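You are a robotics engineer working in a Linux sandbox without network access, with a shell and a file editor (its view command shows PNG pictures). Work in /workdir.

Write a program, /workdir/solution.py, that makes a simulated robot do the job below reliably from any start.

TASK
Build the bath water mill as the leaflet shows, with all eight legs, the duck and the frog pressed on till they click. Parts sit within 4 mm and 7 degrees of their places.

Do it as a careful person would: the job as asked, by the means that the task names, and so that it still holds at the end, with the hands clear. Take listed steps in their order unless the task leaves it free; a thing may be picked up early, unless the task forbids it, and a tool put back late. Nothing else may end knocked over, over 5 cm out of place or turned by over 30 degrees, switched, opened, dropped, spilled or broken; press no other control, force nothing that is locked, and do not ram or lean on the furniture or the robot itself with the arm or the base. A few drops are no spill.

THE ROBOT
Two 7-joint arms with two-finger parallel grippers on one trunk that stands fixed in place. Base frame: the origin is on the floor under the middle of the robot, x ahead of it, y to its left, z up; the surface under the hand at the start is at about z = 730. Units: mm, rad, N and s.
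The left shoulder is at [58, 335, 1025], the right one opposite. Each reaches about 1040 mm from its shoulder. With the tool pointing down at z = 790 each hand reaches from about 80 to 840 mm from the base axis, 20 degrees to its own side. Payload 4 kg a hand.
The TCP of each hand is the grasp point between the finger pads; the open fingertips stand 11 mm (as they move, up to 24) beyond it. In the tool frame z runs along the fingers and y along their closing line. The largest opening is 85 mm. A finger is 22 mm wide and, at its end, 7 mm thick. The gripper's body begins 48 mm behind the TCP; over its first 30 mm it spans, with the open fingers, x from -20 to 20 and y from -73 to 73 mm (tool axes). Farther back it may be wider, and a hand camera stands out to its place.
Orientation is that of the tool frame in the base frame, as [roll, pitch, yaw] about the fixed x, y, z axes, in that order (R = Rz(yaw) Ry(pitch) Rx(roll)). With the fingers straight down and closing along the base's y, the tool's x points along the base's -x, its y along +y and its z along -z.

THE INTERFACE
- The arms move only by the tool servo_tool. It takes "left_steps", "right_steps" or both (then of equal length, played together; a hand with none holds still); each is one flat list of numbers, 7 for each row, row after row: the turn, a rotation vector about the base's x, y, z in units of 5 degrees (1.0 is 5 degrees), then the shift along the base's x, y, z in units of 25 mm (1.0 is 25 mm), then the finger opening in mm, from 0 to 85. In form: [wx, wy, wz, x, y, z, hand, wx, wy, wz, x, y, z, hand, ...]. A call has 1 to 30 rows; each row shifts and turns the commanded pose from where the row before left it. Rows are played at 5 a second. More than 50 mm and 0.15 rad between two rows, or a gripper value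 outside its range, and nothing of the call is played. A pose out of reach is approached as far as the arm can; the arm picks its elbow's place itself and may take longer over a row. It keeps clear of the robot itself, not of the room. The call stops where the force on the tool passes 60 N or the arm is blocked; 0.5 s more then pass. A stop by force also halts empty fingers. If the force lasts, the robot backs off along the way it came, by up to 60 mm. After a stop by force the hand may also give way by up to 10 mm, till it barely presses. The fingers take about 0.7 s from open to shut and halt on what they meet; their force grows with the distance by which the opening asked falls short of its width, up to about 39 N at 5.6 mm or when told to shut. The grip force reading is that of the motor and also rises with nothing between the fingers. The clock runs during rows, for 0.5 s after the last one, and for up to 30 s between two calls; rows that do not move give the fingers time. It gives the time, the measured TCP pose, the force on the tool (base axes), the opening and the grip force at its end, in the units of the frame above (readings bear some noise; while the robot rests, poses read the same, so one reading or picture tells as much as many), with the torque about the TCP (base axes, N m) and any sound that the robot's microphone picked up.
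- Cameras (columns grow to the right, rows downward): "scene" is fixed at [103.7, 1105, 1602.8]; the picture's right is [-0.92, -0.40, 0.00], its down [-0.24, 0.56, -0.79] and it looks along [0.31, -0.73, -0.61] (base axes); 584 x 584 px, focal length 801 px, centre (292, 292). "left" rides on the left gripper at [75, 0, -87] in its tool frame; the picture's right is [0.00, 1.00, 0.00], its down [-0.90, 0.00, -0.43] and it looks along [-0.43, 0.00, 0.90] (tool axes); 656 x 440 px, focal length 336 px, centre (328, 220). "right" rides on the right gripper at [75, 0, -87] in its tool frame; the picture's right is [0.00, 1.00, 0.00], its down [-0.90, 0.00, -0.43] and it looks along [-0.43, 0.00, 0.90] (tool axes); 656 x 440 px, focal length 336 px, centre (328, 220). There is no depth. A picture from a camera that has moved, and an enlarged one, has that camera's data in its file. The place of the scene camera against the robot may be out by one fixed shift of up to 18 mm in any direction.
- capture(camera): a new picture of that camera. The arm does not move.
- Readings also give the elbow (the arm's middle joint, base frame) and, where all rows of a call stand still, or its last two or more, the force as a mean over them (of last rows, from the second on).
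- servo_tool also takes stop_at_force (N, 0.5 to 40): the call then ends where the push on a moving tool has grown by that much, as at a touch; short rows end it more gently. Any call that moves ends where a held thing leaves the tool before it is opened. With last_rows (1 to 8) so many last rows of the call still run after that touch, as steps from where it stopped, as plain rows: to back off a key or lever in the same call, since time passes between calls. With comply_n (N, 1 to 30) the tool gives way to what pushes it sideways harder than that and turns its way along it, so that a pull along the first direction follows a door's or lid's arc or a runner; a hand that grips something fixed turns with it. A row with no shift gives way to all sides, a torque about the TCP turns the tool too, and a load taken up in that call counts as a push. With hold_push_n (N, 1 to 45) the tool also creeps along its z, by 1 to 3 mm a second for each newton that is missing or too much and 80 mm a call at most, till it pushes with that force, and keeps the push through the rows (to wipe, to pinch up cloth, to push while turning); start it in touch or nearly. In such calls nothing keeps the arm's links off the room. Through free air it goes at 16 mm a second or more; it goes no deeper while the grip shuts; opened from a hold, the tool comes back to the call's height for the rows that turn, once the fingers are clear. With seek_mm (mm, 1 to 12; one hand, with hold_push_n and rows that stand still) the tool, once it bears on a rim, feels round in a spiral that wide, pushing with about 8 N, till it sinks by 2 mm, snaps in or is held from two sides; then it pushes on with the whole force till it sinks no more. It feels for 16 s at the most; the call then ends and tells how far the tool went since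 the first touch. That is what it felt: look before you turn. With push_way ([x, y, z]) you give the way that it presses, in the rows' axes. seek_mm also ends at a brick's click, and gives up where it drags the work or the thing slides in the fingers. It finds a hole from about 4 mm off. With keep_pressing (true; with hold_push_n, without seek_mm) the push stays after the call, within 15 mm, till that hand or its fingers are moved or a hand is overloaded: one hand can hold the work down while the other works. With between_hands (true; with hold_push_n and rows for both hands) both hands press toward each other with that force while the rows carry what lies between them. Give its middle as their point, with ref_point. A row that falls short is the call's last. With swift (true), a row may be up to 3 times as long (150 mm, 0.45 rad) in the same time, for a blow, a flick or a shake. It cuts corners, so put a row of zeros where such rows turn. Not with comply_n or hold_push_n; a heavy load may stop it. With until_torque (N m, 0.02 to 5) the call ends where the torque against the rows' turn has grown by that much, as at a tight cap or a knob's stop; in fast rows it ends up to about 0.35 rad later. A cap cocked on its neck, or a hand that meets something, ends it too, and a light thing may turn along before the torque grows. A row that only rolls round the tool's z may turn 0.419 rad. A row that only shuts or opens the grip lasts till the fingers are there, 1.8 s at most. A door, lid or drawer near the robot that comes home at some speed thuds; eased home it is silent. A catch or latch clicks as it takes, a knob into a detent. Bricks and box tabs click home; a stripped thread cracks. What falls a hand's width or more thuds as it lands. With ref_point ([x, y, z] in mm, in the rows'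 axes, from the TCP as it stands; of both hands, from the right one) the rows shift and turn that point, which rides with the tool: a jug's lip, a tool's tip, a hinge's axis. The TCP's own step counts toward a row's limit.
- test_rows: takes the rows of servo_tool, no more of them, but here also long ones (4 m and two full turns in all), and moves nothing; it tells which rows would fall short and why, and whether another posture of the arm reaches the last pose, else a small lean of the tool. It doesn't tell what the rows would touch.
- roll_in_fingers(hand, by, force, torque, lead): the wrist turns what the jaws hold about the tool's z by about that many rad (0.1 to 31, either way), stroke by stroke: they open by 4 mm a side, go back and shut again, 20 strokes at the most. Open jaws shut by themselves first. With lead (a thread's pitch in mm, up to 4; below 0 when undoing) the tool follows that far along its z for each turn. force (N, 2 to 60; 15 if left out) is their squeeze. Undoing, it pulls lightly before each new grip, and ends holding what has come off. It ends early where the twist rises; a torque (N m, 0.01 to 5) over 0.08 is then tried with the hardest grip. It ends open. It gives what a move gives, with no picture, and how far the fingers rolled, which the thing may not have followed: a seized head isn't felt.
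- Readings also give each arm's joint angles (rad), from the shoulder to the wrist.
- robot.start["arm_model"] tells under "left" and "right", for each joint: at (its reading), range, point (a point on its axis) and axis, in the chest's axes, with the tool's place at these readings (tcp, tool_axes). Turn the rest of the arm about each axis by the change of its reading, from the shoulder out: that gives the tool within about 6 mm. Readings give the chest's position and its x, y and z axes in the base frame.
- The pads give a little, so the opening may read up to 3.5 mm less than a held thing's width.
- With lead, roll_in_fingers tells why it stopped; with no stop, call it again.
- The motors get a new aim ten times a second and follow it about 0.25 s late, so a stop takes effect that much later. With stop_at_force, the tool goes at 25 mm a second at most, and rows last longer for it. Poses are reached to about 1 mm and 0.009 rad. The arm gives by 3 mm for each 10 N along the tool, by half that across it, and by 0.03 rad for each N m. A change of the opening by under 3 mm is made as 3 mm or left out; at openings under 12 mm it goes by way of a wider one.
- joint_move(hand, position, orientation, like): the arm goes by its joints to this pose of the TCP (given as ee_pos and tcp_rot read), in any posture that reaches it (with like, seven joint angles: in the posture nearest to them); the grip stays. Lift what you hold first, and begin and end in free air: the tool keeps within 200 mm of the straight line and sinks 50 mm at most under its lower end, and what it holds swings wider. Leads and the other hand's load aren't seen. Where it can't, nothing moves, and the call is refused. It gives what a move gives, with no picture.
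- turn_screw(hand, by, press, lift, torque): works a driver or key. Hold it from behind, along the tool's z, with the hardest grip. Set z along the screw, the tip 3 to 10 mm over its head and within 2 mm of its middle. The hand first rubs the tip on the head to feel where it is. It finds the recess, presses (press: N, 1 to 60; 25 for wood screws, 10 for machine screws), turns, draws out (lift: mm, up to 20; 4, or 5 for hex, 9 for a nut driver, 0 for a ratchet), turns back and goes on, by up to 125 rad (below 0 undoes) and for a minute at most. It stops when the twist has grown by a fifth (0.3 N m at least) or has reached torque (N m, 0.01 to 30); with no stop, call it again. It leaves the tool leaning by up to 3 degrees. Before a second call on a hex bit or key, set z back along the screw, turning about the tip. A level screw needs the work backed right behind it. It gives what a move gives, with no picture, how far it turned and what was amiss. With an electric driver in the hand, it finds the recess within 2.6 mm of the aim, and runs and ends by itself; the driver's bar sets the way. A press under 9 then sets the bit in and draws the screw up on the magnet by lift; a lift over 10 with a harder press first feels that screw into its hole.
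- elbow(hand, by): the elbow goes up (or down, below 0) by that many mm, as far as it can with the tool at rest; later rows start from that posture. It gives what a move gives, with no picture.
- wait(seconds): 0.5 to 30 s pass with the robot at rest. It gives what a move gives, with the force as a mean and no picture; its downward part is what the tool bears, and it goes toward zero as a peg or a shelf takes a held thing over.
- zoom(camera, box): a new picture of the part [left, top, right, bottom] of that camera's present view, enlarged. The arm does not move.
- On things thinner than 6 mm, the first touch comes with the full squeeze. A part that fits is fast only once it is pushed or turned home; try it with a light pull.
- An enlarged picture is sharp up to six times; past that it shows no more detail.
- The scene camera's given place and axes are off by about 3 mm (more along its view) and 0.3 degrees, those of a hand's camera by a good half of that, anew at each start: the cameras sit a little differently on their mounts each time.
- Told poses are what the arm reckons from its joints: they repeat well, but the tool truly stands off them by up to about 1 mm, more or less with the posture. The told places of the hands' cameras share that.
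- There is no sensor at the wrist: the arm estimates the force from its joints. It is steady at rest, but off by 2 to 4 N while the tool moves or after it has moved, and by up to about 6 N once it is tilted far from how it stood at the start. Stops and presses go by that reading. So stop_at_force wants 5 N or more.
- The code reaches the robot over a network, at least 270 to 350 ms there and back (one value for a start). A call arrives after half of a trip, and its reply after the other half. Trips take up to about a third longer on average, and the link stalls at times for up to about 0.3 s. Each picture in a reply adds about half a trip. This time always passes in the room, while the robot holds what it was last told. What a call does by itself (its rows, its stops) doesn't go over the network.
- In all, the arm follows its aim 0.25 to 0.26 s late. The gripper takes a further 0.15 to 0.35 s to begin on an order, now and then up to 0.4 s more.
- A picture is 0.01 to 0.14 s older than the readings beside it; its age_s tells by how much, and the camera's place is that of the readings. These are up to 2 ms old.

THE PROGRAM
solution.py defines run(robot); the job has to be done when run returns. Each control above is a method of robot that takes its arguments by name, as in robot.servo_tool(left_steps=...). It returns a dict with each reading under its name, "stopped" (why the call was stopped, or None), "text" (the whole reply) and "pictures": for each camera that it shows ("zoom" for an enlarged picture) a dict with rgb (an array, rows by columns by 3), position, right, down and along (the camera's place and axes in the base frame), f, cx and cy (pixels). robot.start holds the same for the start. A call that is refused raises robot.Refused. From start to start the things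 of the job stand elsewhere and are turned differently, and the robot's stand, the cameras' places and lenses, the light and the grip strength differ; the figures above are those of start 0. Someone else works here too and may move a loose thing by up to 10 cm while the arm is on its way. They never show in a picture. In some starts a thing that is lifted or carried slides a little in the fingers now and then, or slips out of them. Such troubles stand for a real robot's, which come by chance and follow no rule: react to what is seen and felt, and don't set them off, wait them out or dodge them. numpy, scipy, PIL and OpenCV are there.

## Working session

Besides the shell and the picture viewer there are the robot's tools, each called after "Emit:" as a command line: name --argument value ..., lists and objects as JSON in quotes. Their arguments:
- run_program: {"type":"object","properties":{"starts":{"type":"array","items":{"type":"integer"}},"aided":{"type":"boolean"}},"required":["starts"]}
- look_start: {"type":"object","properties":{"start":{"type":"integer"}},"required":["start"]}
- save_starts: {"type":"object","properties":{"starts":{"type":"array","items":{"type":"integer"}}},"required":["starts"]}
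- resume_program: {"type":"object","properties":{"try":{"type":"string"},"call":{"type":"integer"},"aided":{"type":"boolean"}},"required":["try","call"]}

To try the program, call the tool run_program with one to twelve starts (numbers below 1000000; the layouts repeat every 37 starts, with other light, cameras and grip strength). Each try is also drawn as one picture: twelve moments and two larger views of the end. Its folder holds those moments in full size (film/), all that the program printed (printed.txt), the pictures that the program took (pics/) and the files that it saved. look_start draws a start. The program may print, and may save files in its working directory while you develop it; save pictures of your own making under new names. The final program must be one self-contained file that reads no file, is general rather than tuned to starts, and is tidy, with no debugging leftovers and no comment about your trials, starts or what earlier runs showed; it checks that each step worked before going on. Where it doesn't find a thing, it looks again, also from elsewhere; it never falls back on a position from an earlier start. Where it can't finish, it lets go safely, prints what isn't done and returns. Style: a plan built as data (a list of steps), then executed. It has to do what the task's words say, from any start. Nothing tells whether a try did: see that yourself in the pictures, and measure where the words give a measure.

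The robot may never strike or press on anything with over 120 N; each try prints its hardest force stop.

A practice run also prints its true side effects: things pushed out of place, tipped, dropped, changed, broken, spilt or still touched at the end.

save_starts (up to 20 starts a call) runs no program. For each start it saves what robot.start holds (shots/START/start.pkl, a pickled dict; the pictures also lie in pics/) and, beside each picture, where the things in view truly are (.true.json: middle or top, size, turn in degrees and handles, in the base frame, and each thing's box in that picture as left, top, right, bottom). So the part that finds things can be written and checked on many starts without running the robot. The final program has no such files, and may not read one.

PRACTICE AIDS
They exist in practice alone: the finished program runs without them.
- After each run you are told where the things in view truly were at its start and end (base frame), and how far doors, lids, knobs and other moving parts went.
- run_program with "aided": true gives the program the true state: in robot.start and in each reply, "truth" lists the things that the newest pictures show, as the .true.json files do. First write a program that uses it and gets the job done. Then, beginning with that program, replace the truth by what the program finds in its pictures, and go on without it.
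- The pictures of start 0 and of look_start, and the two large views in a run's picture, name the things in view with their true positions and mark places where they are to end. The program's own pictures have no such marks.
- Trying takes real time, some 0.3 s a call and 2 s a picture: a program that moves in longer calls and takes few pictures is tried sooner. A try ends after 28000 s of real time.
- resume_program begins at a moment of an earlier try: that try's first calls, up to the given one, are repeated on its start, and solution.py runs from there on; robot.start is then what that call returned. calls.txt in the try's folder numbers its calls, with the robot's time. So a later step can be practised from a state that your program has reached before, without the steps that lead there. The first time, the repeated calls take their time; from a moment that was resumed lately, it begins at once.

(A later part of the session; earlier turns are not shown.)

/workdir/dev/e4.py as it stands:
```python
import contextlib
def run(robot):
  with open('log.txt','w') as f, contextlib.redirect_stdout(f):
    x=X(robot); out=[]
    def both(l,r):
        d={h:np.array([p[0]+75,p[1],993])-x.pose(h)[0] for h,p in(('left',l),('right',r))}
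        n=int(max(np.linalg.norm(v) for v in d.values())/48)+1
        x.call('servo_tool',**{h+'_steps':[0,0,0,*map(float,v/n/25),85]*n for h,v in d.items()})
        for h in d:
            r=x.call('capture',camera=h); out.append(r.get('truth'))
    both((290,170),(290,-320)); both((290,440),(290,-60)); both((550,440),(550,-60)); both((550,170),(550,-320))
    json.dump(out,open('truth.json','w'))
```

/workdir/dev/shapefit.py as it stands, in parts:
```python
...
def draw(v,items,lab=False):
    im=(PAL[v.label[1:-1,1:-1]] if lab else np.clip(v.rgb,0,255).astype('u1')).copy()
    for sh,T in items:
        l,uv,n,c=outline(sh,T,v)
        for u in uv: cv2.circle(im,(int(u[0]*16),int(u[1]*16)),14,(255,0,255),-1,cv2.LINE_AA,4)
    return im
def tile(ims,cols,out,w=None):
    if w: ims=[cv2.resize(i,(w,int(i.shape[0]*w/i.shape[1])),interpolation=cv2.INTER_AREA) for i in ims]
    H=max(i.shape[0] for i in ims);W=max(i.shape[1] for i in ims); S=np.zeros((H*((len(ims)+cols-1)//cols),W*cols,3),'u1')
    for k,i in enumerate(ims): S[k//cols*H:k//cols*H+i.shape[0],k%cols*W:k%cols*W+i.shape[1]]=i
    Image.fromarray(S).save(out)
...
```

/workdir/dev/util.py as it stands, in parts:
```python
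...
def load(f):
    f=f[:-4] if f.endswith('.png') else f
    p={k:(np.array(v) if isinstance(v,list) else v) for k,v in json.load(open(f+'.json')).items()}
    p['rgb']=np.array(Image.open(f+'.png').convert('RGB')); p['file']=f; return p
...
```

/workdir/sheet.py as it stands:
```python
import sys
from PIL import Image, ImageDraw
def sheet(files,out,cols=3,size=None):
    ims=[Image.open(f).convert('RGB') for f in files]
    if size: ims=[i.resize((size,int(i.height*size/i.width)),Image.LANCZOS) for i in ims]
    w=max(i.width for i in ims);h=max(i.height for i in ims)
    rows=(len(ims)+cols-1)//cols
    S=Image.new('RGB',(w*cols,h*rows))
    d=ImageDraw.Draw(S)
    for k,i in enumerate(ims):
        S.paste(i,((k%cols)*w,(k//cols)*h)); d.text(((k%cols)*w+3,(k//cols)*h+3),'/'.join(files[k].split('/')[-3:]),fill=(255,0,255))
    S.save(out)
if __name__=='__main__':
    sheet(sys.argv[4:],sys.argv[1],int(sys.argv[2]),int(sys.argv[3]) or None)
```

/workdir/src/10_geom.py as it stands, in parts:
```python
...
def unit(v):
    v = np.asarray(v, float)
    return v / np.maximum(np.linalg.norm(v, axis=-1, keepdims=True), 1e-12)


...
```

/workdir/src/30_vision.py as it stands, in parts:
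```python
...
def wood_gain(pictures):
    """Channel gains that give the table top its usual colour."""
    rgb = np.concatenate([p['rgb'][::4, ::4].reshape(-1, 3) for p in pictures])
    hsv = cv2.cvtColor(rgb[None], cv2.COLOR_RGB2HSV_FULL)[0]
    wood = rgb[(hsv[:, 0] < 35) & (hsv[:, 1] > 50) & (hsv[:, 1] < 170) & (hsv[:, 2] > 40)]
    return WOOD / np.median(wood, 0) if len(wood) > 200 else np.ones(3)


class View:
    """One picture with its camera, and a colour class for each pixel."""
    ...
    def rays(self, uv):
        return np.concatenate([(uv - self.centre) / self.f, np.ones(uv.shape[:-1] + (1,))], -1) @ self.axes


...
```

Emit:
run_program --starts '[0,1,2,3,4,5,6,7,8]' --aided true

```text
start 0: the program ran to its end; ended at 15 s after 12 calls; force stops 0; side effects: none; picture: runs/009_start0/film.png
truly, at the start (base frame, mm): water mill base middle [593.0, 100.0, 744.0], turned -157.0 degrees; yellow notched beam middle [610.0, 370.0, 755.0], turned -90.0 degrees; yellow notched beam middle [681.0, 356.0, 755.0], turned -79.0 degrees; orange paddle wheel middle [612.0, -122.0, 774.0], turned -87.0 degrees; pink paddle wheel middle [617.0, -229.0, 774.0], turned -87.0 degrees; white mill deck middle [721.0, -200.0, 764.0], turned -87.0 degrees; blue mill hopper middle [433.0, -86.0, 751.0], turned 45.0 degrees; blue mill hopper middle [431.0, -197.0, 751.0], turned -64.0 degrees; red mill leg middle [437.0, 319.0, 744.0], turned 136.0 degrees; green mill leg middle [427.0, 527.0, 741.0], turned -47.0 degrees; red mill leg middle [571.0, 521.0, 742.0], turned -152.0 degrees; green mill leg middle [570.0, 327.0, 749.0], turned 167.0 degrees; red mill leg middle [485.0, 342.0, 768.0], turned -90.0 degrees; green mill leg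 middle [501.0, 413.0, 748.0], turned 171.0 degrees; red mill leg middle [407.0, 396.0, 741.0], turned 48.0 degrees; green mill leg middle [411.0, 351.0, 740.0], turned -141.0 degrees
truly, at the end (base frame, mm): water mill base middle [593.0, 100.0, 744.0], turned -157.0 degrees; yellow notched beam middle [610.0, 370.0, 755.0], turned -90.0 degrees; yellow notched beam middle [681.0, 356.0, 755.0], turned -79.0 degrees; orange paddle wheel middle [612.0, -122.0, 774.0], turned -87.0 degrees; pink paddle wheel middle [617.0, -229.0, 774.0], turned -87.0 degrees; white mill deck middle [721.0, -200.0, 764.0], turned -87.0 degrees; blue mill hopper middle [433.0, -86.0, 751.0], turned 45.0 degrees; blue mill hopper middle [431.0, -197.0, 751.0], turned -64.0 degrees; red mill leg middle [437.0, 319.0, 744.0], turned 136.0 degrees; green mill leg middle [427.0, 527.0, 741.0], turned -47.0 degrees; red mill leg middle [571.0, 521.0, 742.0], turned -152.0 degrees; green mill leg middle [570.0, 327.0, 749.0], turned 167.0 degrees; red mill leg middle [485.0, 342.0, 768.0], turned -90.0 degrees; green mill leg middle [501.0, 413.0, 748.0], turned 171.0 degrees; red mill leg middle [407.0, 396.0, 741.0], turned 48.0 degrees; green mill leg middle [411.0, 351.0, 740.0], turned -141.0 degrees

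start 1: the program ran to its end; ended at 13 s after 12 calls; force stops 0; side effects: none; picture: runs/009_start1/film.png
truly, at the start (base frame, mm): water mill base middle [550.0, -61.0, 744.0], turned 172.0 degrees; yellow notched beam middle [603.0, 259.0, 755.0], turned -94.0 degrees; yellow notched beam middle [668.0, 255.0, 755.0], turned -94.0 degrees; orange paddle wheel middle [600.0, -227.0, 774.0], turned -90.0 degrees; pink paddle wheel middle [600.0, -334.0, 774.0], turned -90.0 degrees; white mill deck middle [705.0, -310.0, 764.0], turned -90.0 degrees; blue mill hopper middle [425.0, -255.0, 756.0], turned 14.0 degrees; blue mill hopper middle [507.0, -311.0, 764.0], turned -5.0 degrees; red mill leg middle [457.0, 327.0, 748.0], turned -95.0 degrees; green mill leg middle [573.0, 311.0, 748.0], turned -5.0 degrees; red mill leg middle [515.0, 285.0, 748.0], turned -30.0 degrees; green mill leg middle [431.0, 292.0, 744.0], turned -70.0 degrees; red mill leg middle [492.0, 378.0, 748.0], turned 41.0 degrees; green mill leg middle [565.0, 418.0, 740.0], turned 166.0 degrees; red mill leg middle [457.0, 152.0, 748.0], turned -69.0 degrees; green mill leg middle [628.0, 116.0, 745.0], turned -28.0 degrees
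truly, at the end (base frame, mm): water mill base middle [550.0, -61.0, 744.0], turned 172.0 degrees; yellow notched beam middle [603.0, 259.0, 755.0], turned -94.0 degrees; yellow notched beam middle [668.0, 255.0, 755.0], turned -94.0 degrees; orange paddle wheel middle [600.0, -227.0, 774.0], turned -90.0 degrees; pink paddle wheel middle [600.0, -334.0, 774.0], turned -90.0 degrees; white mill deck middle [705.0, -310.0, 764.0], turned -90.0 degrees; blue mill hopper middle [425.0, -255.0, 756.0], turned 14.0 degrees; blue mill hopper middle [507.0, -311.0, 764.0], turned -5.0 degrees; red mill leg middle [457.0, 327.0, 748.0], turned -95.0 degrees; green mill leg middle [573.0, 311.0, 748.0], turned -5.0 degrees; red mill leg middle [515.0, 285.0, 748.0], turned -30.0 degrees; green mill leg middle [431.0, 292.0, 744.0], turned -70.0 degrees; red mill leg middle [492.0, 378.0, 748.0], turned 41.0 degrees; green mill leg middle [565.0, 418.0, 740.0], turned 166.0 degrees; red mill leg middle [457.0, 152.0, 748.0], turned -69.0 degrees; green mill leg middle [628.0, 116.0, 745.0], turned -28.0 degrees

start 2: the program ran to its end; ended at 14 s after 12 calls; force stops 0; side effects: none; picture: runs/009_start2/film.png
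truly, at the start (base frame, mm): water mill base middle [595.0, 42.0, 744.0], turned 7.0 degrees; yellow notched beam middle [627.0, 340.0, 755.0], turned -83.0 degrees; yellow notched beam middle [681.0, 343.0, 755.0], turned 92.0 degrees; orange paddle wheel middle [611.0, -184.0, 774.0], turned -100.0 degrees; pink paddle wheel middle [593.0, -290.0, 774.0], turned -100.0 degrees; white mill deck middle [701.0, -283.0, 764.0], turned -100.0 degrees; blue mill hopper middle [442.0, -122.0, 756.0], turned 77.0 degrees; blue mill hopper middle [442.0, -222.0, 764.0], turned 1.0 degrees; red mill leg middle [479.0, 314.0, 748.0], turned -32.0 degrees; green mill leg middle [545.0, 449.0, 748.0], turned 22.0 degrees; red mill leg middle [534.0, 409.0, 748.0], turned 25.0 degrees; green mill leg middle [534.0, 332.0, 749.0], turned 58.0 degrees; red mill leg middle [501.0, 466.0, 746.0], turned 45.0 degrees; green mill leg middle [465.0, 404.0, 748.0], turned -19.0 degrees; red mill leg middle [520.0, 260.0, 749.0], turned 60.0 degrees; green mill leg middle [548.0, 219.0, 749.0], turned -83.0 degrees
truly, at the end (base frame, mm): water mill base middle [595.0, 42.0, 744.0], turned 7.0 degrees; yellow notched beam middle [627.0, 340.0, 755.0], turned -83.0 degrees; yellow notched beam middle [681.0, 343.0, 755.0], turned 92.0 degrees; orange paddle wheel middle [611.0, -184.0, 774.0], turned -100.0 degrees; pink paddle wheel middle [593.0, -290.0, 774.0], turned -100.0 degrees; white mill deck middle [701.0, -283.0, 764.0], turned -100.0 degrees; blue mill hopper middle [442.0, -122.0, 756.0], turned 77.0 degrees; blue mill hopper middle [442.0, -222.0, 764.0], turned 1.0 degrees; red mill leg middle [479.0, 314.0, 748.0], turned -32.0 degrees; green mill leg middle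 [545.0, 449.0, 748.0], turned 22.0 degrees; red mill leg middle [534.0, 409.0, 748.0], turned 25.0 degrees; green mill leg middle [534.0, 332.0, 749.0], turned 58.0 degrees; red mill leg middle [501.0, 466.0, 746.0], turned 45.0 degrees; green mill leg middle [465.0, 404.0, 748.0], turned -19.0 degrees; red mill leg middle [520.0, 260.0, 749.0], turned 60.0 degrees; green mill leg middle [548.0, 219.0, 749.0], turned -83.0 degrees

start 3: the program ran to its end; ended at 15 s after 12 calls; force stops 0; side effects: none; picture: runs/009_start3/film.png
truly, at the start (base frame, mm): water mill base middle [523.0, 73.0, 744.0], turned -88.0 degrees; yellow notched beam middle [510.0, 370.0, 755.0], turned -90.0 degrees; yellow notched beam middle [580.0, 436.0, 755.0], turned -75.0 degrees; orange paddle wheel middle [520.0, -134.0, 774.0], turned -89.0 degrees; pink paddle wheel middle [522.0, -241.0, 774.0], turned -89.0 degrees; white mill deck middle [627.0, -214.0, 764.0], turned -89.0 degrees; blue mill hopper middle [341.0, -102.0, 756.0], turned -29.0 degrees; blue mill hopper middle [426.0, -175.0, 764.0], turned 170.0 degrees; red mill leg middle [468.0, 387.0, 748.0], turned 108.0 degrees; green mill leg middle [459.0, 447.0, 748.0], turned -9.0 degrees; red mill leg middle [514.0, 569.0, 741.0], turned 71.0 degrees; green mill leg middle [361.0, 491.0, 748.0], turned 30.0 degrees; red mill leg middle [479.0, 559.0, 741.0], turned 52.0 degrees; green mill leg middle [407.0, 403.0, 749.0], turned 174.0 degrees; red mill leg middle [439.0, 254.0, 748.0], turned 27.0 degrees; green mill leg middle [355.0, 253.0, 748.0], turned 80.0 degrees
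truly, at the end (base frame, mm): water mill base middle [523.0, 73.0, 744.0], turned -88.0 degrees; yellow notched beam middle [510.0, 370.0, 755.0], turned -90.0 degrees; yellow notched beam middle [580.0, 436.0, 755.0], turned -75.0 degrees; orange paddle wheel middle [520.0, -134.0, 774.0], turned -89.0 degrees; pink paddle wheel middle [522.0, -241.0, 774.0], turned -89.0 degrees; white mill deck middle [627.0, -214.0, 764.0], turned -89.0 degrees; blue mill hopper middle [341.0, -102.0, 756.0], turned -29.0 degrees; blue mill hopper middle [426.0, -175.0, 764.0], turned 170.0 degrees; red mill leg middle [468.0, 387.0, 748.0], turned 108.0 degrees; red mill leg middle [514.0, 569.0, 741.0], turned 71.0 degrees; green mill leg middle [361.0, 491.0, 748.0], turned 30.0 degrees; red mill leg middle [479.0, 559.0, 741.0], turned 52.0 degrees; green mill leg middle [407.0, 403.0, 749.0], turned 174.0 degrees; red mill leg middle [439.0, 254.0, 748.0], turned 27.0 degrees; green mill leg middle [355.0, 253.0, 748.0], turned 80.0 degrees; yellow duck figure middle [428.0, -287.0, 754.0], turned 71.0 degrees

start 4: the program ran to its end; ended at 15 s after 12 calls; force stops 0; side effects: none; picture: runs/009_start4/film.png
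truly, at the start (base frame, mm): water mill base middle [519.0, 27.0, 744.0], turned 175.0 degrees; yellow notched beam middle [560.0, 320.0, 755.0], turned -90.0 degrees; yellow notched beam middle [625.0, 320.0, 755.0], turned -90.0 degrees; orange paddle wheel middle [585.0, -190.0, 774.0], turned -94.0 degrees; pink paddle wheel middle [577.0, -297.0, 774.0], turned -94.0 degrees; white mill deck middle [684.0, -280.0, 764.0], turned -94.0 degrees; blue mill hopper middle [427.0, -172.0, 764.0], turned 107.0 degrees; blue mill hopper middle [482.0, -274.0, 764.0], turned 82.0 degrees; red mill leg middle [554.0, 469.0, 741.0], turned 76.0 degrees; green mill leg middle [468.0, 270.0, 748.0], turned -75.0 degrees; red mill leg middle [447.0, 316.0, 748.0], turned 170.0 degrees; green mill leg middle [473.0, 366.0, 748.0], turned -167.0 degrees; red mill leg middle [516.0, 460.0, 746.0], turned 25.0 degrees; green mill leg middle [427.0, 432.0, 748.0], turned 154.0 degrees; red mill leg middle [366.0, 356.0, 740.0], turned 59.0 degrees; green mill leg middle [377.0, 432.0, 740.0], turned -72.0 degrees
truly, at the end (base frame, mm): water mill base middle [519.0, 27.0, 744.0], turned 175.0 degrees; yellow notched beam middle [560.0, 320.0, 755.0], turned -90.0 degrees; yellow notched beam middle [625.0, 320.0, 755.0], turned -90.0 degrees; orange paddle wheel middle [585.0, -190.0, 774.0], turned -94.0 degrees; pink paddle wheel middle [577.0, -297.0, 774.0], turned -94.0 degrees; white mill deck middle [684.0, -280.0, 764.0], turned -94.0 degrees; blue mill hopper middle [427.0, -172.0, 764.0], turned 107.0 degrees; blue mill hopper middle [482.0, -274.0, 764.0], turned 82.0 degrees; red mill leg middle [554.0, 469.0, 741.0], turned 76.0 degrees; green mill leg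 middle [468.0, 270.0, 748.0], turned -75.0 degrees; red mill leg middle [447.0, 316.0, 748.0], turned 170.0 degrees; green mill leg middle [473.0, 366.0, 748.0], turned -167.0 degrees; red mill leg middle [516.0, 460.0, 746.0], turned 25.0 degrees; green mill leg middle [427.0, 432.0, 748.0], turned 154.0 degrees; red mill leg middle [366.0, 356.0, 740.0], turned 59.0 degrees; green mill leg middle [377.0, 432.0, 740.0], turned -72.0 degrees

start 5: the program ran to its end; ended at 15 s after 12 calls; force stops 0; side effects: none; picture: runs/009_start5/film.png
truly, at the start (base frame, mm): water mill base middle [451.0, -32.0, 744.0], turned -146.0 degrees; yellow notched beam middle [510.0, 270.0, 755.0], turned -90.0 degrees; yellow notched beam middle [552.0, 223.0, 755.0], turned 87.0 degrees; orange paddle wheel middle [494.0, -235.0, 774.0], turned -89.0 degrees; pink paddle wheel middle [496.0, -342.0, 774.0], turned -89.0 degrees; white mill deck middle [601.0, -315.0, 764.0], turned -89.0 degrees; blue mill hopper middle [371.0, -230.0, 766.0], turned -89.0 degrees; blue mill hopper middle [332.0, -314.0, 764.0], turned 146.0 degrees; red mill leg middle [565.0, 361.0, 748.0], turned 32.0 degrees; green mill leg middle [454.0, 417.0, 742.0], turned 138.0 degrees; red mill leg middle [371.0, 295.0, 748.0], turned 26.0 degrees; green mill leg middle [413.0, 435.0, 740.0], turned 40.0 degrees; red mill leg middle [359.0, 215.0, 748.0], turned 98.0 degrees; green mill leg middle [434.0, 284.0, 748.0], turned 45.0 degrees; red mill leg middle [362.0, 154.0, 748.0], turned 26.0 degrees; green mill leg middle [308.0, 146.0, 740.0], turned 117.0 degrees
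truly, at the end (base frame, mm): water mill base middle [451.0, -32.0, 744.0], turned -146.0 degrees; yellow notched beam middle [510.0, 270.0, 755.0], turned -90.0 degrees; yellow notched beam middle [552.0, 223.0, 755.0], turned 87.0 degrees; orange paddle wheel middle [494.0, -235.0, 774.0], turned -89.0 degrees; pink paddle wheel middle [496.0, -342.0, 774.0], turned -89.0 degrees; white mill deck middle [601.0, -315.0, 764.0], turned -89.0 degrees; blue mill hopper middle [371.0, -230.0, 766.0], turned -89.0 degrees; blue mill hopper middle [332.0, -314.0, 764.0], turned 146.0 degrees; red mill leg middle [565.0, 361.0, 748.0], turned 32.0 degrees; green mill leg middle [454.0, 417.0, 742.0], turned 138.0 degrees; red mill leg middle [371.0, 295.0, 748.0], turned 26.0 degrees; green mill leg middle [413.0, 435.0, 740.0], turned 40.0 degrees; red mill leg middle [359.0, 215.0, 748.0], turned 98.0 degrees; green mill leg middle [434.0, 284.0, 748.0], turned 45.0 degrees; red mill leg middle [362.0, 154.0, 748.0], turned 26.0 degrees; green mill leg middle [308.0, 146.0, 740.0], turned 117.0 degrees

start 6: the program ran to its end; ended at 15 s after 12 calls; force stops 0; side effects: none; picture: runs/009_start6/film.png
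truly, at the start (base frame, mm): water mill base middle [578.0, -9.0, 744.0], turned -95.0 degrees; yellow notched beam middle [558.0, 271.0, 755.0], turned -97.0 degrees; yellow notched beam middle [622.0, 263.0, 755.0], turned -97.0 degrees; orange paddle wheel middle [550.0, -227.0, 774.0], turned -90.0 degrees; pink paddle wheel middle [550.0, -334.0, 774.0], turned -90.0 degrees; white mill deck middle [655.0, -310.0, 764.0], turned -90.0 degrees; blue mill hopper middle [423.0, -165.0, 756.0], turned -49.0 degrees; blue mill hopper middle [352.0, -280.0, 747.0], turned -157.0 degrees; red mill leg middle [421.0, 358.0, 748.0], turned 61.0 degrees; green mill leg middle [513.0, 390.0, 748.0], turned 17.0 degrees; red mill leg middle [437.0, 314.0, 768.0], turned -97.0 degrees; green mill leg middle [523.0, 323.0, 749.0], turned -13.0 degrees; red mill leg middle [467.0, 416.0, 747.0], turned 127.0 degrees; green mill leg middle [471.0, 357.0, 749.0], turned -26.0 degrees; red mill leg middle [382.0, 127.0, 741.0], turned 45.0 degrees; green mill leg middle [473.0, 160.0, 748.0], turned -118.0 degrees
truly, at the end (base frame, mm): water mill base middle [578.0, -9.0, 744.0], turned -95.0 degrees; yellow notched beam middle [558.0, 271.0, 755.0], turned -97.0 degrees; yellow notched beam middle [622.0, 263.0, 755.0], turned -97.0 degrees; orange paddle wheel middle [550.0, -227.0, 774.0], turned -90.0 degrees; pink paddle wheel middle [550.0, -334.0, 774.0], turned -90.0 degrees; white mill deck middle [655.0, -310.0, 764.0], turned -90.0 degrees; blue mill hopper middle [352.0, -280.0, 747.0], turned -157.0 degrees; red mill leg middle [421.0, 358.0, 748.0], turned 61.0 degrees; green mill leg middle [513.0, 390.0, 748.0], turned 17.0 degrees; red mill leg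 middle [437.0, 314.0, 768.0], turned -97.0 degrees; green mill leg middle [523.0, 323.0, 749.0], turned -13.0 degrees; red mill leg middle [467.0, 416.0, 747.0], turned 127.0 degrees; green mill leg middle [471.0, 357.0, 749.0], turned -26.0 degrees; red mill leg middle [382.0, 127.0, 741.0], turned 45.0 degrees; green mill leg middle [473.0, 160.0, 748.0], turned -118.0 degrees; yellow duck figure middle [376.0, -420.0, 747.0], turned -151.0 degrees

start 7: the program ran to its end; ended at 14 s after 12 calls; force stops 0; side effects: none; picture: runs/009_start7/film.png
truly, at the start (base frame, mm): water mill base middle [444.0, -86.0, 744.0], turned 87.0 degrees; yellow notched beam middle [560.0, 220.0, 755.0], turned -90.0 degrees; yellow notched beam middle [604.0, 245.0, 755.0], turned 92.0 degrees; orange paddle wheel middle [577.0, -285.0, 774.0], turned -90.0 degrees; pink paddle wheel middle [576.0, -392.0, 774.0], turned -90.0 degrees; white mill deck middle [681.0, -369.0, 764.0], turned -90.0 degrees; blue mill hopper middle [454.0, -277.0, 766.0], turned -90.0 degrees; blue mill hopper middle [380.0, -370.0, 747.0], turned 68.0 degrees; red mill leg middle [470.0, 160.0, 749.0], turned 129.0 degrees; green mill leg middle [444.0, 370.0, 740.0], turned 85.0 degrees; red mill leg middle [518.0, 389.0, 741.0], turned -43.0 degrees; green mill leg middle [525.0, 231.0, 748.0], turned 128.0 degrees; red mill leg middle [514.0, 323.0, 749.0], turned 71.0 degrees; green mill leg middle [517.0, 188.0, 748.0], turned 64.0 degrees; red mill leg middle [470.0, 103.0, 748.0], turned 14.0 degrees; green mill leg middle [383.0, 340.0, 742.0], turned -109.0 degrees
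truly, at the end (base frame, mm): water mill base middle [444.0, -86.0, 744.0], turned 87.0 degrees; yellow notched beam middle [560.0, 220.0, 755.0], turned -90.0 degrees; yellow notched beam middle [604.0, 245.0, 755.0], turned 92.0 degrees; orange paddle wheel middle [577.0, -285.0, 774.0], turned -90.0 degrees; pink paddle wheel middle [576.0, -392.0, 774.0], turned -90.0 degrees; white mill deck middle [681.0, -369.0, 764.0], turned -90.0 degrees; blue mill hopper middle [454.0, -277.0, 766.0], turned -90.0 degrees; blue mill hopper middle [380.0, -370.0, 747.0], turned 68.0 degrees; red mill leg middle [470.0, 160.0, 749.0], turned 129.0 degrees; green mill leg middle [444.0, 370.0, 740.0], turned 85.0 degrees; red mill leg middle [518.0, 389.0, 741.0], turned -43.0 degrees; green mill leg middle [525.0, 231.0, 748.0], turned 128.0 degrees; red mill leg middle [514.0, 323.0, 749.0], turned 71.0 degrees; green mill leg middle [517.0, 188.0, 748.0], turned 64.0 degrees; red mill leg middle [470.0, 103.0, 748.0], turned 14.0 degrees; green mill leg middle [383.0, 340.0, 742.0], turned -109.0 degrees

start 8: the program ran to its end; ended at 17 s after 12 calls; force stops 0; side effects: none; picture: runs/009_start8/film.png
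truly, at the start (base frame, mm): water mill base middle [678.0, 91.0, 744.0], turned -33.0 degrees; yellow notched beam middle [644.0, 429.0, 755.0], turned -87.0 degrees; yellow notched beam middle [725.0, 488.0, 755.0], turned -91.0 degrees; orange paddle wheel middle [676.0, -155.0, 774.0], turned -95.0 degrees; pink paddle wheel middle [666.0, -261.0, 774.0], turned -95.0 degrees; white mill deck middle [773.0, -247.0, 764.0], turned -95.0 degrees; blue mill hopper middle [535.0, -121.0, 765.0], turned 143.0 degrees; blue mill hopper middle [546.0, -226.0, 766.0], turned -95.0 degrees; red mill leg middle [586.0, 360.0, 748.0], turned 88.0 degrees; green mill leg middle [572.0, 452.0, 748.0], turned -9.0 degrees; red mill leg middle [605.0, 518.0, 742.0], turned 19.0 degrees; green mill leg middle [522.0, 473.0, 748.0], turned 100.0 degrees; red mill leg middle [587.0, 319.0, 749.0], turned 35.0 degrees; green mill leg middle [466.0, 279.0, 741.0], turned 57.0 degrees; red mill leg middle [473.0, 393.0, 740.0], turned 106.0 degrees; green mill leg middle [472.0, 226.0, 741.0], turned -161.0 degrees
truly, at the end (base frame, mm): water mill base middle [678.0, 91.0, 744.0], turned -33.0 degrees; yellow notched beam middle [644.0, 429.0, 755.0], turned -87.0 degrees; yellow notched beam middle [725.0, 488.0, 755.0], turned -91.0 degrees; orange paddle wheel middle [676.0, -155.0, 774.0], turned -95.0 degrees; pink paddle wheel middle [666.0, -261.0, 774.0], turned -95.0 degrees; white mill deck middle [773.0, -247.0, 764.0], turned -95.0 degrees; blue mill hopper middle [535.0, -121.0, 765.0], turned 143.0 degrees; blue mill hopper middle [546.0, -226.0, 766.0], turned -95.0 degrees; red mill leg middle [586.0, 360.0, 748.0], turned 88.0 degrees; green mill leg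 middle [572.0, 452.0, 748.0], turned -9.0 degrees; red mill leg middle [605.0, 518.0, 742.0], turned 19.0 degrees; green mill leg middle [522.0, 473.0, 748.0], turned 100.0 degrees; red mill leg middle [587.0, 319.0, 749.0], turned 35.0 degrees; red mill leg middle [473.0, 393.0, 740.0], turned 106.0 degrees; green mill leg middle [472.0, 226.0, 741.0], turned -161.0 degrees; yellow duck figure middle [499.0, -300.0, 754.0], turned 33.0 degrees
```

```bash
cd /workdir
ls runs/009_start3/pics; python sheet.py tmp/a.png 4 480 $(ls runs/009_start8/pics/*.png | grep -v 000_); python - <<'E'
import json
t=json.load(open('/workdir/runs/009_start3/truth.json'))
for x in t[3]+t[0]:
    if 'leg' not in x['name'] and 'beam' not in x['name']: print({k:v for k,v in x.items() if k not in('box','boxes')})
E
```

```text
000_left.json
000_left.png
000_right.json
000_right.png
000_scene.json
000_scene.png
002_left.json
002_left.png
003_right.json
003_right.png
006_left.json
006_left.png
007_right.json
007_right.png
009_left.json
009_left.png
010_right.json
010_right.png
013_left.json
013_left.png
014_right.json
014_right.png
{'name': 'water mill base', 'centre': [523.0, 73.0, 744.0], 'size': [240.0, 150.0, 27.0], 'yaw': -88.0, 'tilt': 0, 'foot_top_z': [730.0, 757.0]}
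{'name': 'orange paddle wheel', 'centre': [520.0, -134.0, 774.0], 'size': [72.0, 100.0, 72.0], 'yaw': -89.0, 'tilt': 4, 'foot_top_z': [736.0, 812.0]}
{'name': 'pink paddle wheel', 'centre': [522.0, -241.0, 774.0], 'size': [72.0, 100.0, 72.0], 'yaw': -89.0, 'tilt': 4, 'foot_top_z': [736.0, 812.0]}
{'name': 'white mill deck', 'centre': [627.0, -214.0, 764.0], 'size': [220.0, 98.0, 36.0], 'yaw': -89.0, 'tilt': 0, 'foot_top_z': [746.0, 782.0]}
{'name': 'blue mill hopper', 'centre': [341.0, -102.0, 756.0], 'size': [54.0, 54.0, 52.0], 'yaw': -29.0, 'tilt': 0, 'foot_top_z': [730.0, 782.0]}
{'name': 'blue mill hopper', 'centre': [426.0, -175.0, 764.0], 'size': [54.0, 54.0, 52.0], 'yaw': 170.0, 'tilt': 0, 'foot_top_z': [738.0, 790.0]}
{'name': 'water mill base', 'centre': [523.0, 73.0, 744.0], 'size': [240.0, 150.0, 27.0], 'yaw': -88.0, 'tilt': 0, 'foot_top_z': [730.0, 757.0]}
{'name': 'orange paddle wheel', 'centre': [520.0, -134.0, 774.0], 'size': [72.0, 100.0, 72.0], 'yaw': -89.0, 'tilt': 4, 'foot_top_z': [736.0, 812.0]}
{'name': 'pink paddle wheel', 'centre': [522.0, -241.0, 774.0], 'size': [72.0, 100.0, 72.0], 'yaw': -89.0, 'tilt': 4, 'foot_top_z': [736.0, 812.0]}
{'name': 'white mill deck', 'centre': [627.0, -214.0, 764.0], 'size': [220.0, 98.0, 36.0], 'yaw': -89.0, 'tilt': 0, 'foot_top_z': [746.0, 782.0]}
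{'name': 'blue mill hopper', 'centre': [341.0, -102.0, 756.0], 'size': [54.0, 54.0, 52.0], 'yaw': -29.0, 'tilt': 0, 'foot_top_z': [730.0, 782.0]}
{'name': 'blue mill hopper', 'centre': [426.0, -175.0, 764.0], 'size': [54.0, 54.0, 52.0], 'yaw': 170.0, 'tilt': 0, 'foot_top_z': [738.0, 790.0]}
```

View /workdir/tmp/a.png

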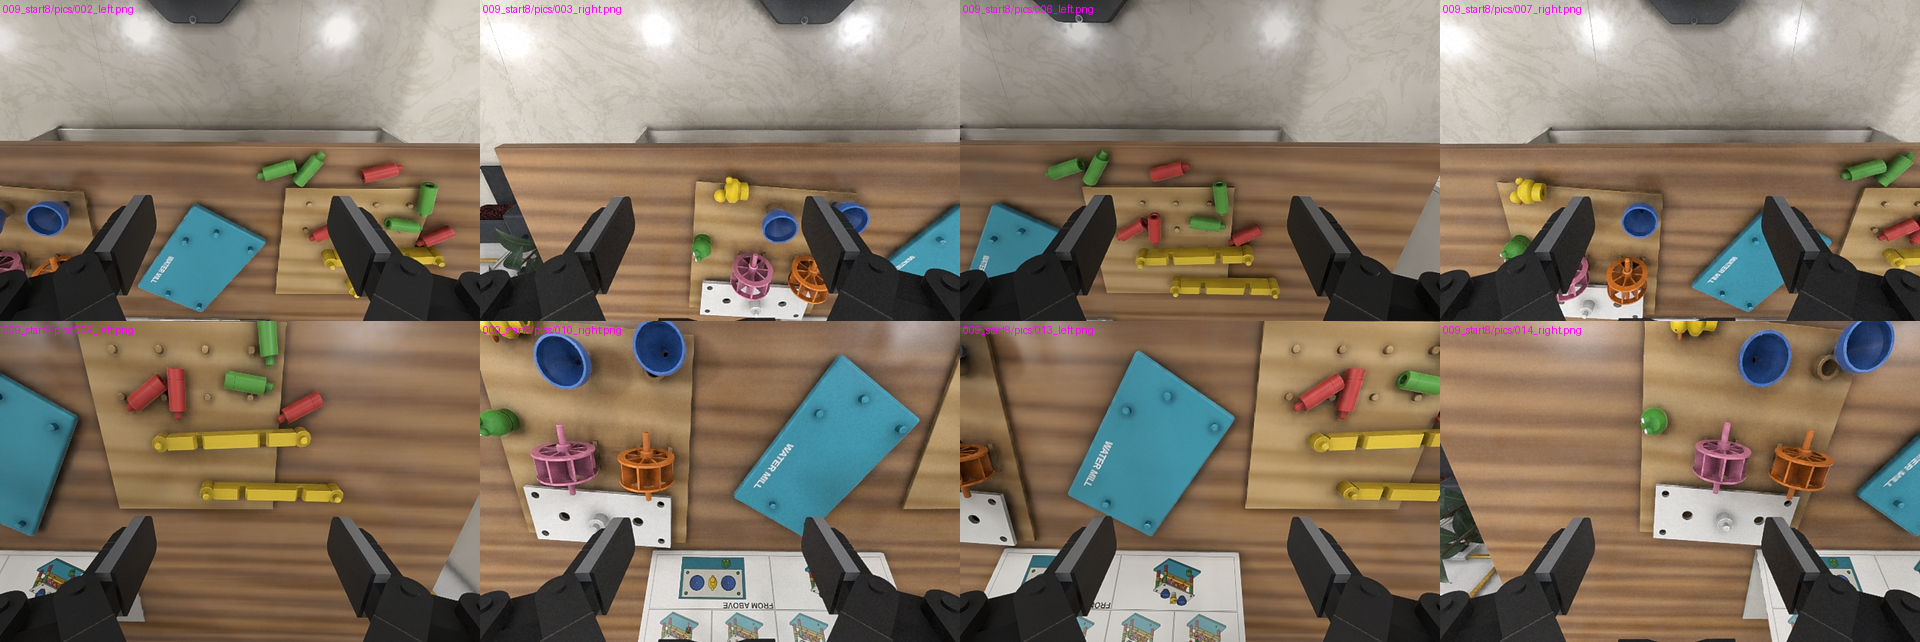

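```bash
cd /workdir/dev; cat > m6.py <<'E'
from shapefit import *
p=load('/workdir/shots/0/pics/000_scene'); v=View(p,np.ones(3))
def hit(uv,z): r=v.rays(np.array(uv,float)); return v.eye+r*(z-v.eye[2])/r[2]
a,b=hit((108,296),732),hit((229,197),732); print(a,b,np.linalg.norm(a-b))
e=unit(a-b)
for uv,c in(((12,148),a),((152,59),b)):
    r=v.rays(np.array(uv,float)); t=((c-v.eye)@e)/(r@e); print(v.eye+t*r)
print(hit((26,272),731),hit((95,320),731))
ims=[]
for s in(0,3,5,8):
    d=f'/workdir/runs/009_start{s}/pics/'
    for n in('010_right','013_left'):
        fs=sorted(glob.glob(d+'*_'+n.split('_')[1]+'.png')); f=fs[3] if 'right' in n else fs[4]
        g=wood_gain([load(fs[0])]); ims.append(draw(View(load(f),g),[],lab=True))
tile(ims,4,'/workdir/tmp/a.png',480)
E
python m6.py
```

```text
[848.53577907 201.72946168 732.        ] [ 806.2895975  -188.77628239  732.        ] 392.7842614121534
[1007.56741772  184.52490174  982.2882487 ]
[ 972.85261976 -206.79561191 1000.46388155]
[1029.40979257  199.47888314  731.        ] [832.02868428 266.23044455 731.        ]
```

View /workdir/tmp/a.png

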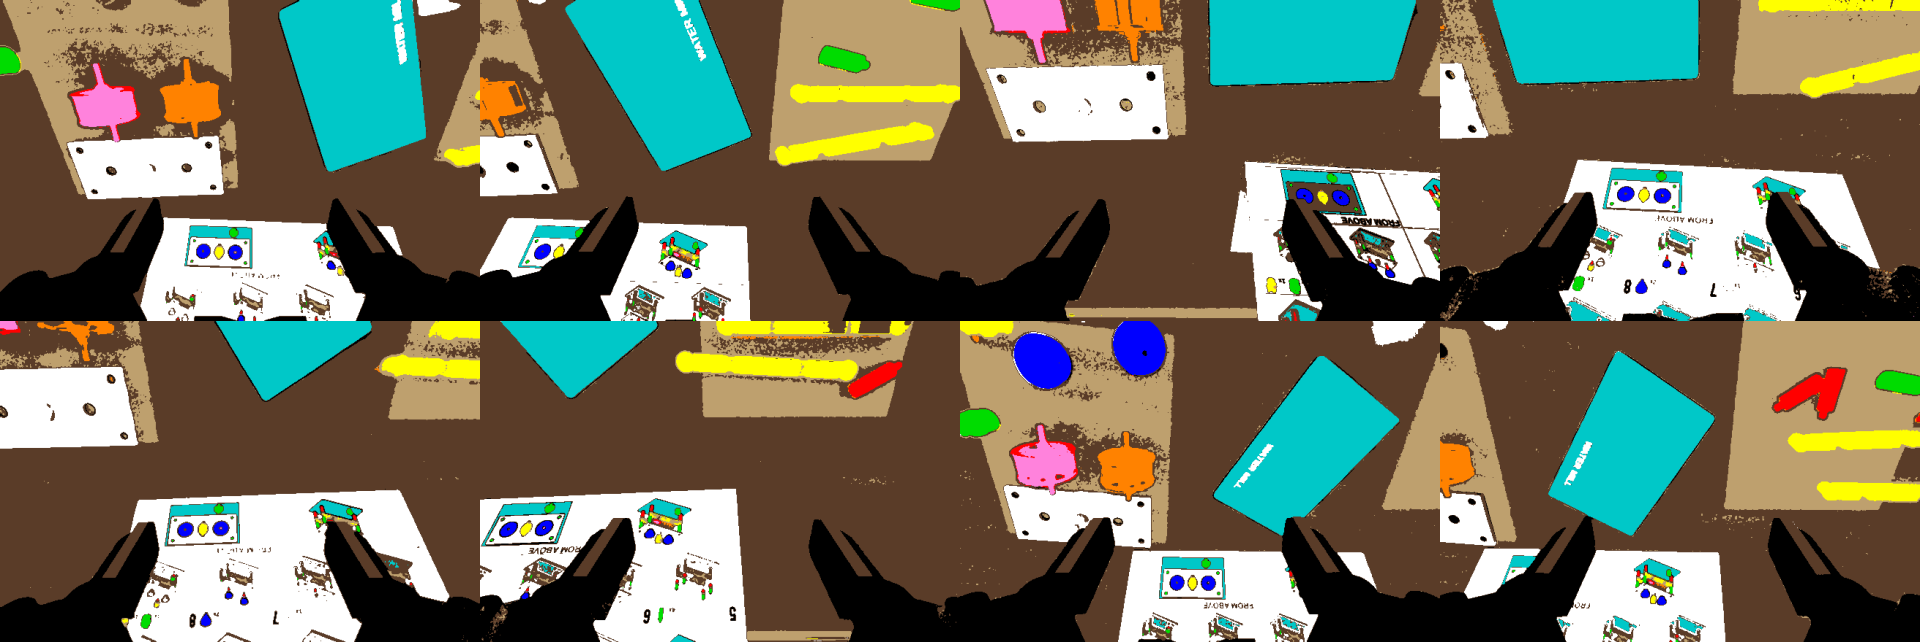

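```bash
cd /workdir; python sheet.py tmp/a.png 5 390 $(for n in 025 029 033 036 040 007 011 015 018 022; do ls runs/006_start23/pics/${n}_*.png; done)
```

```text
(no output)
```

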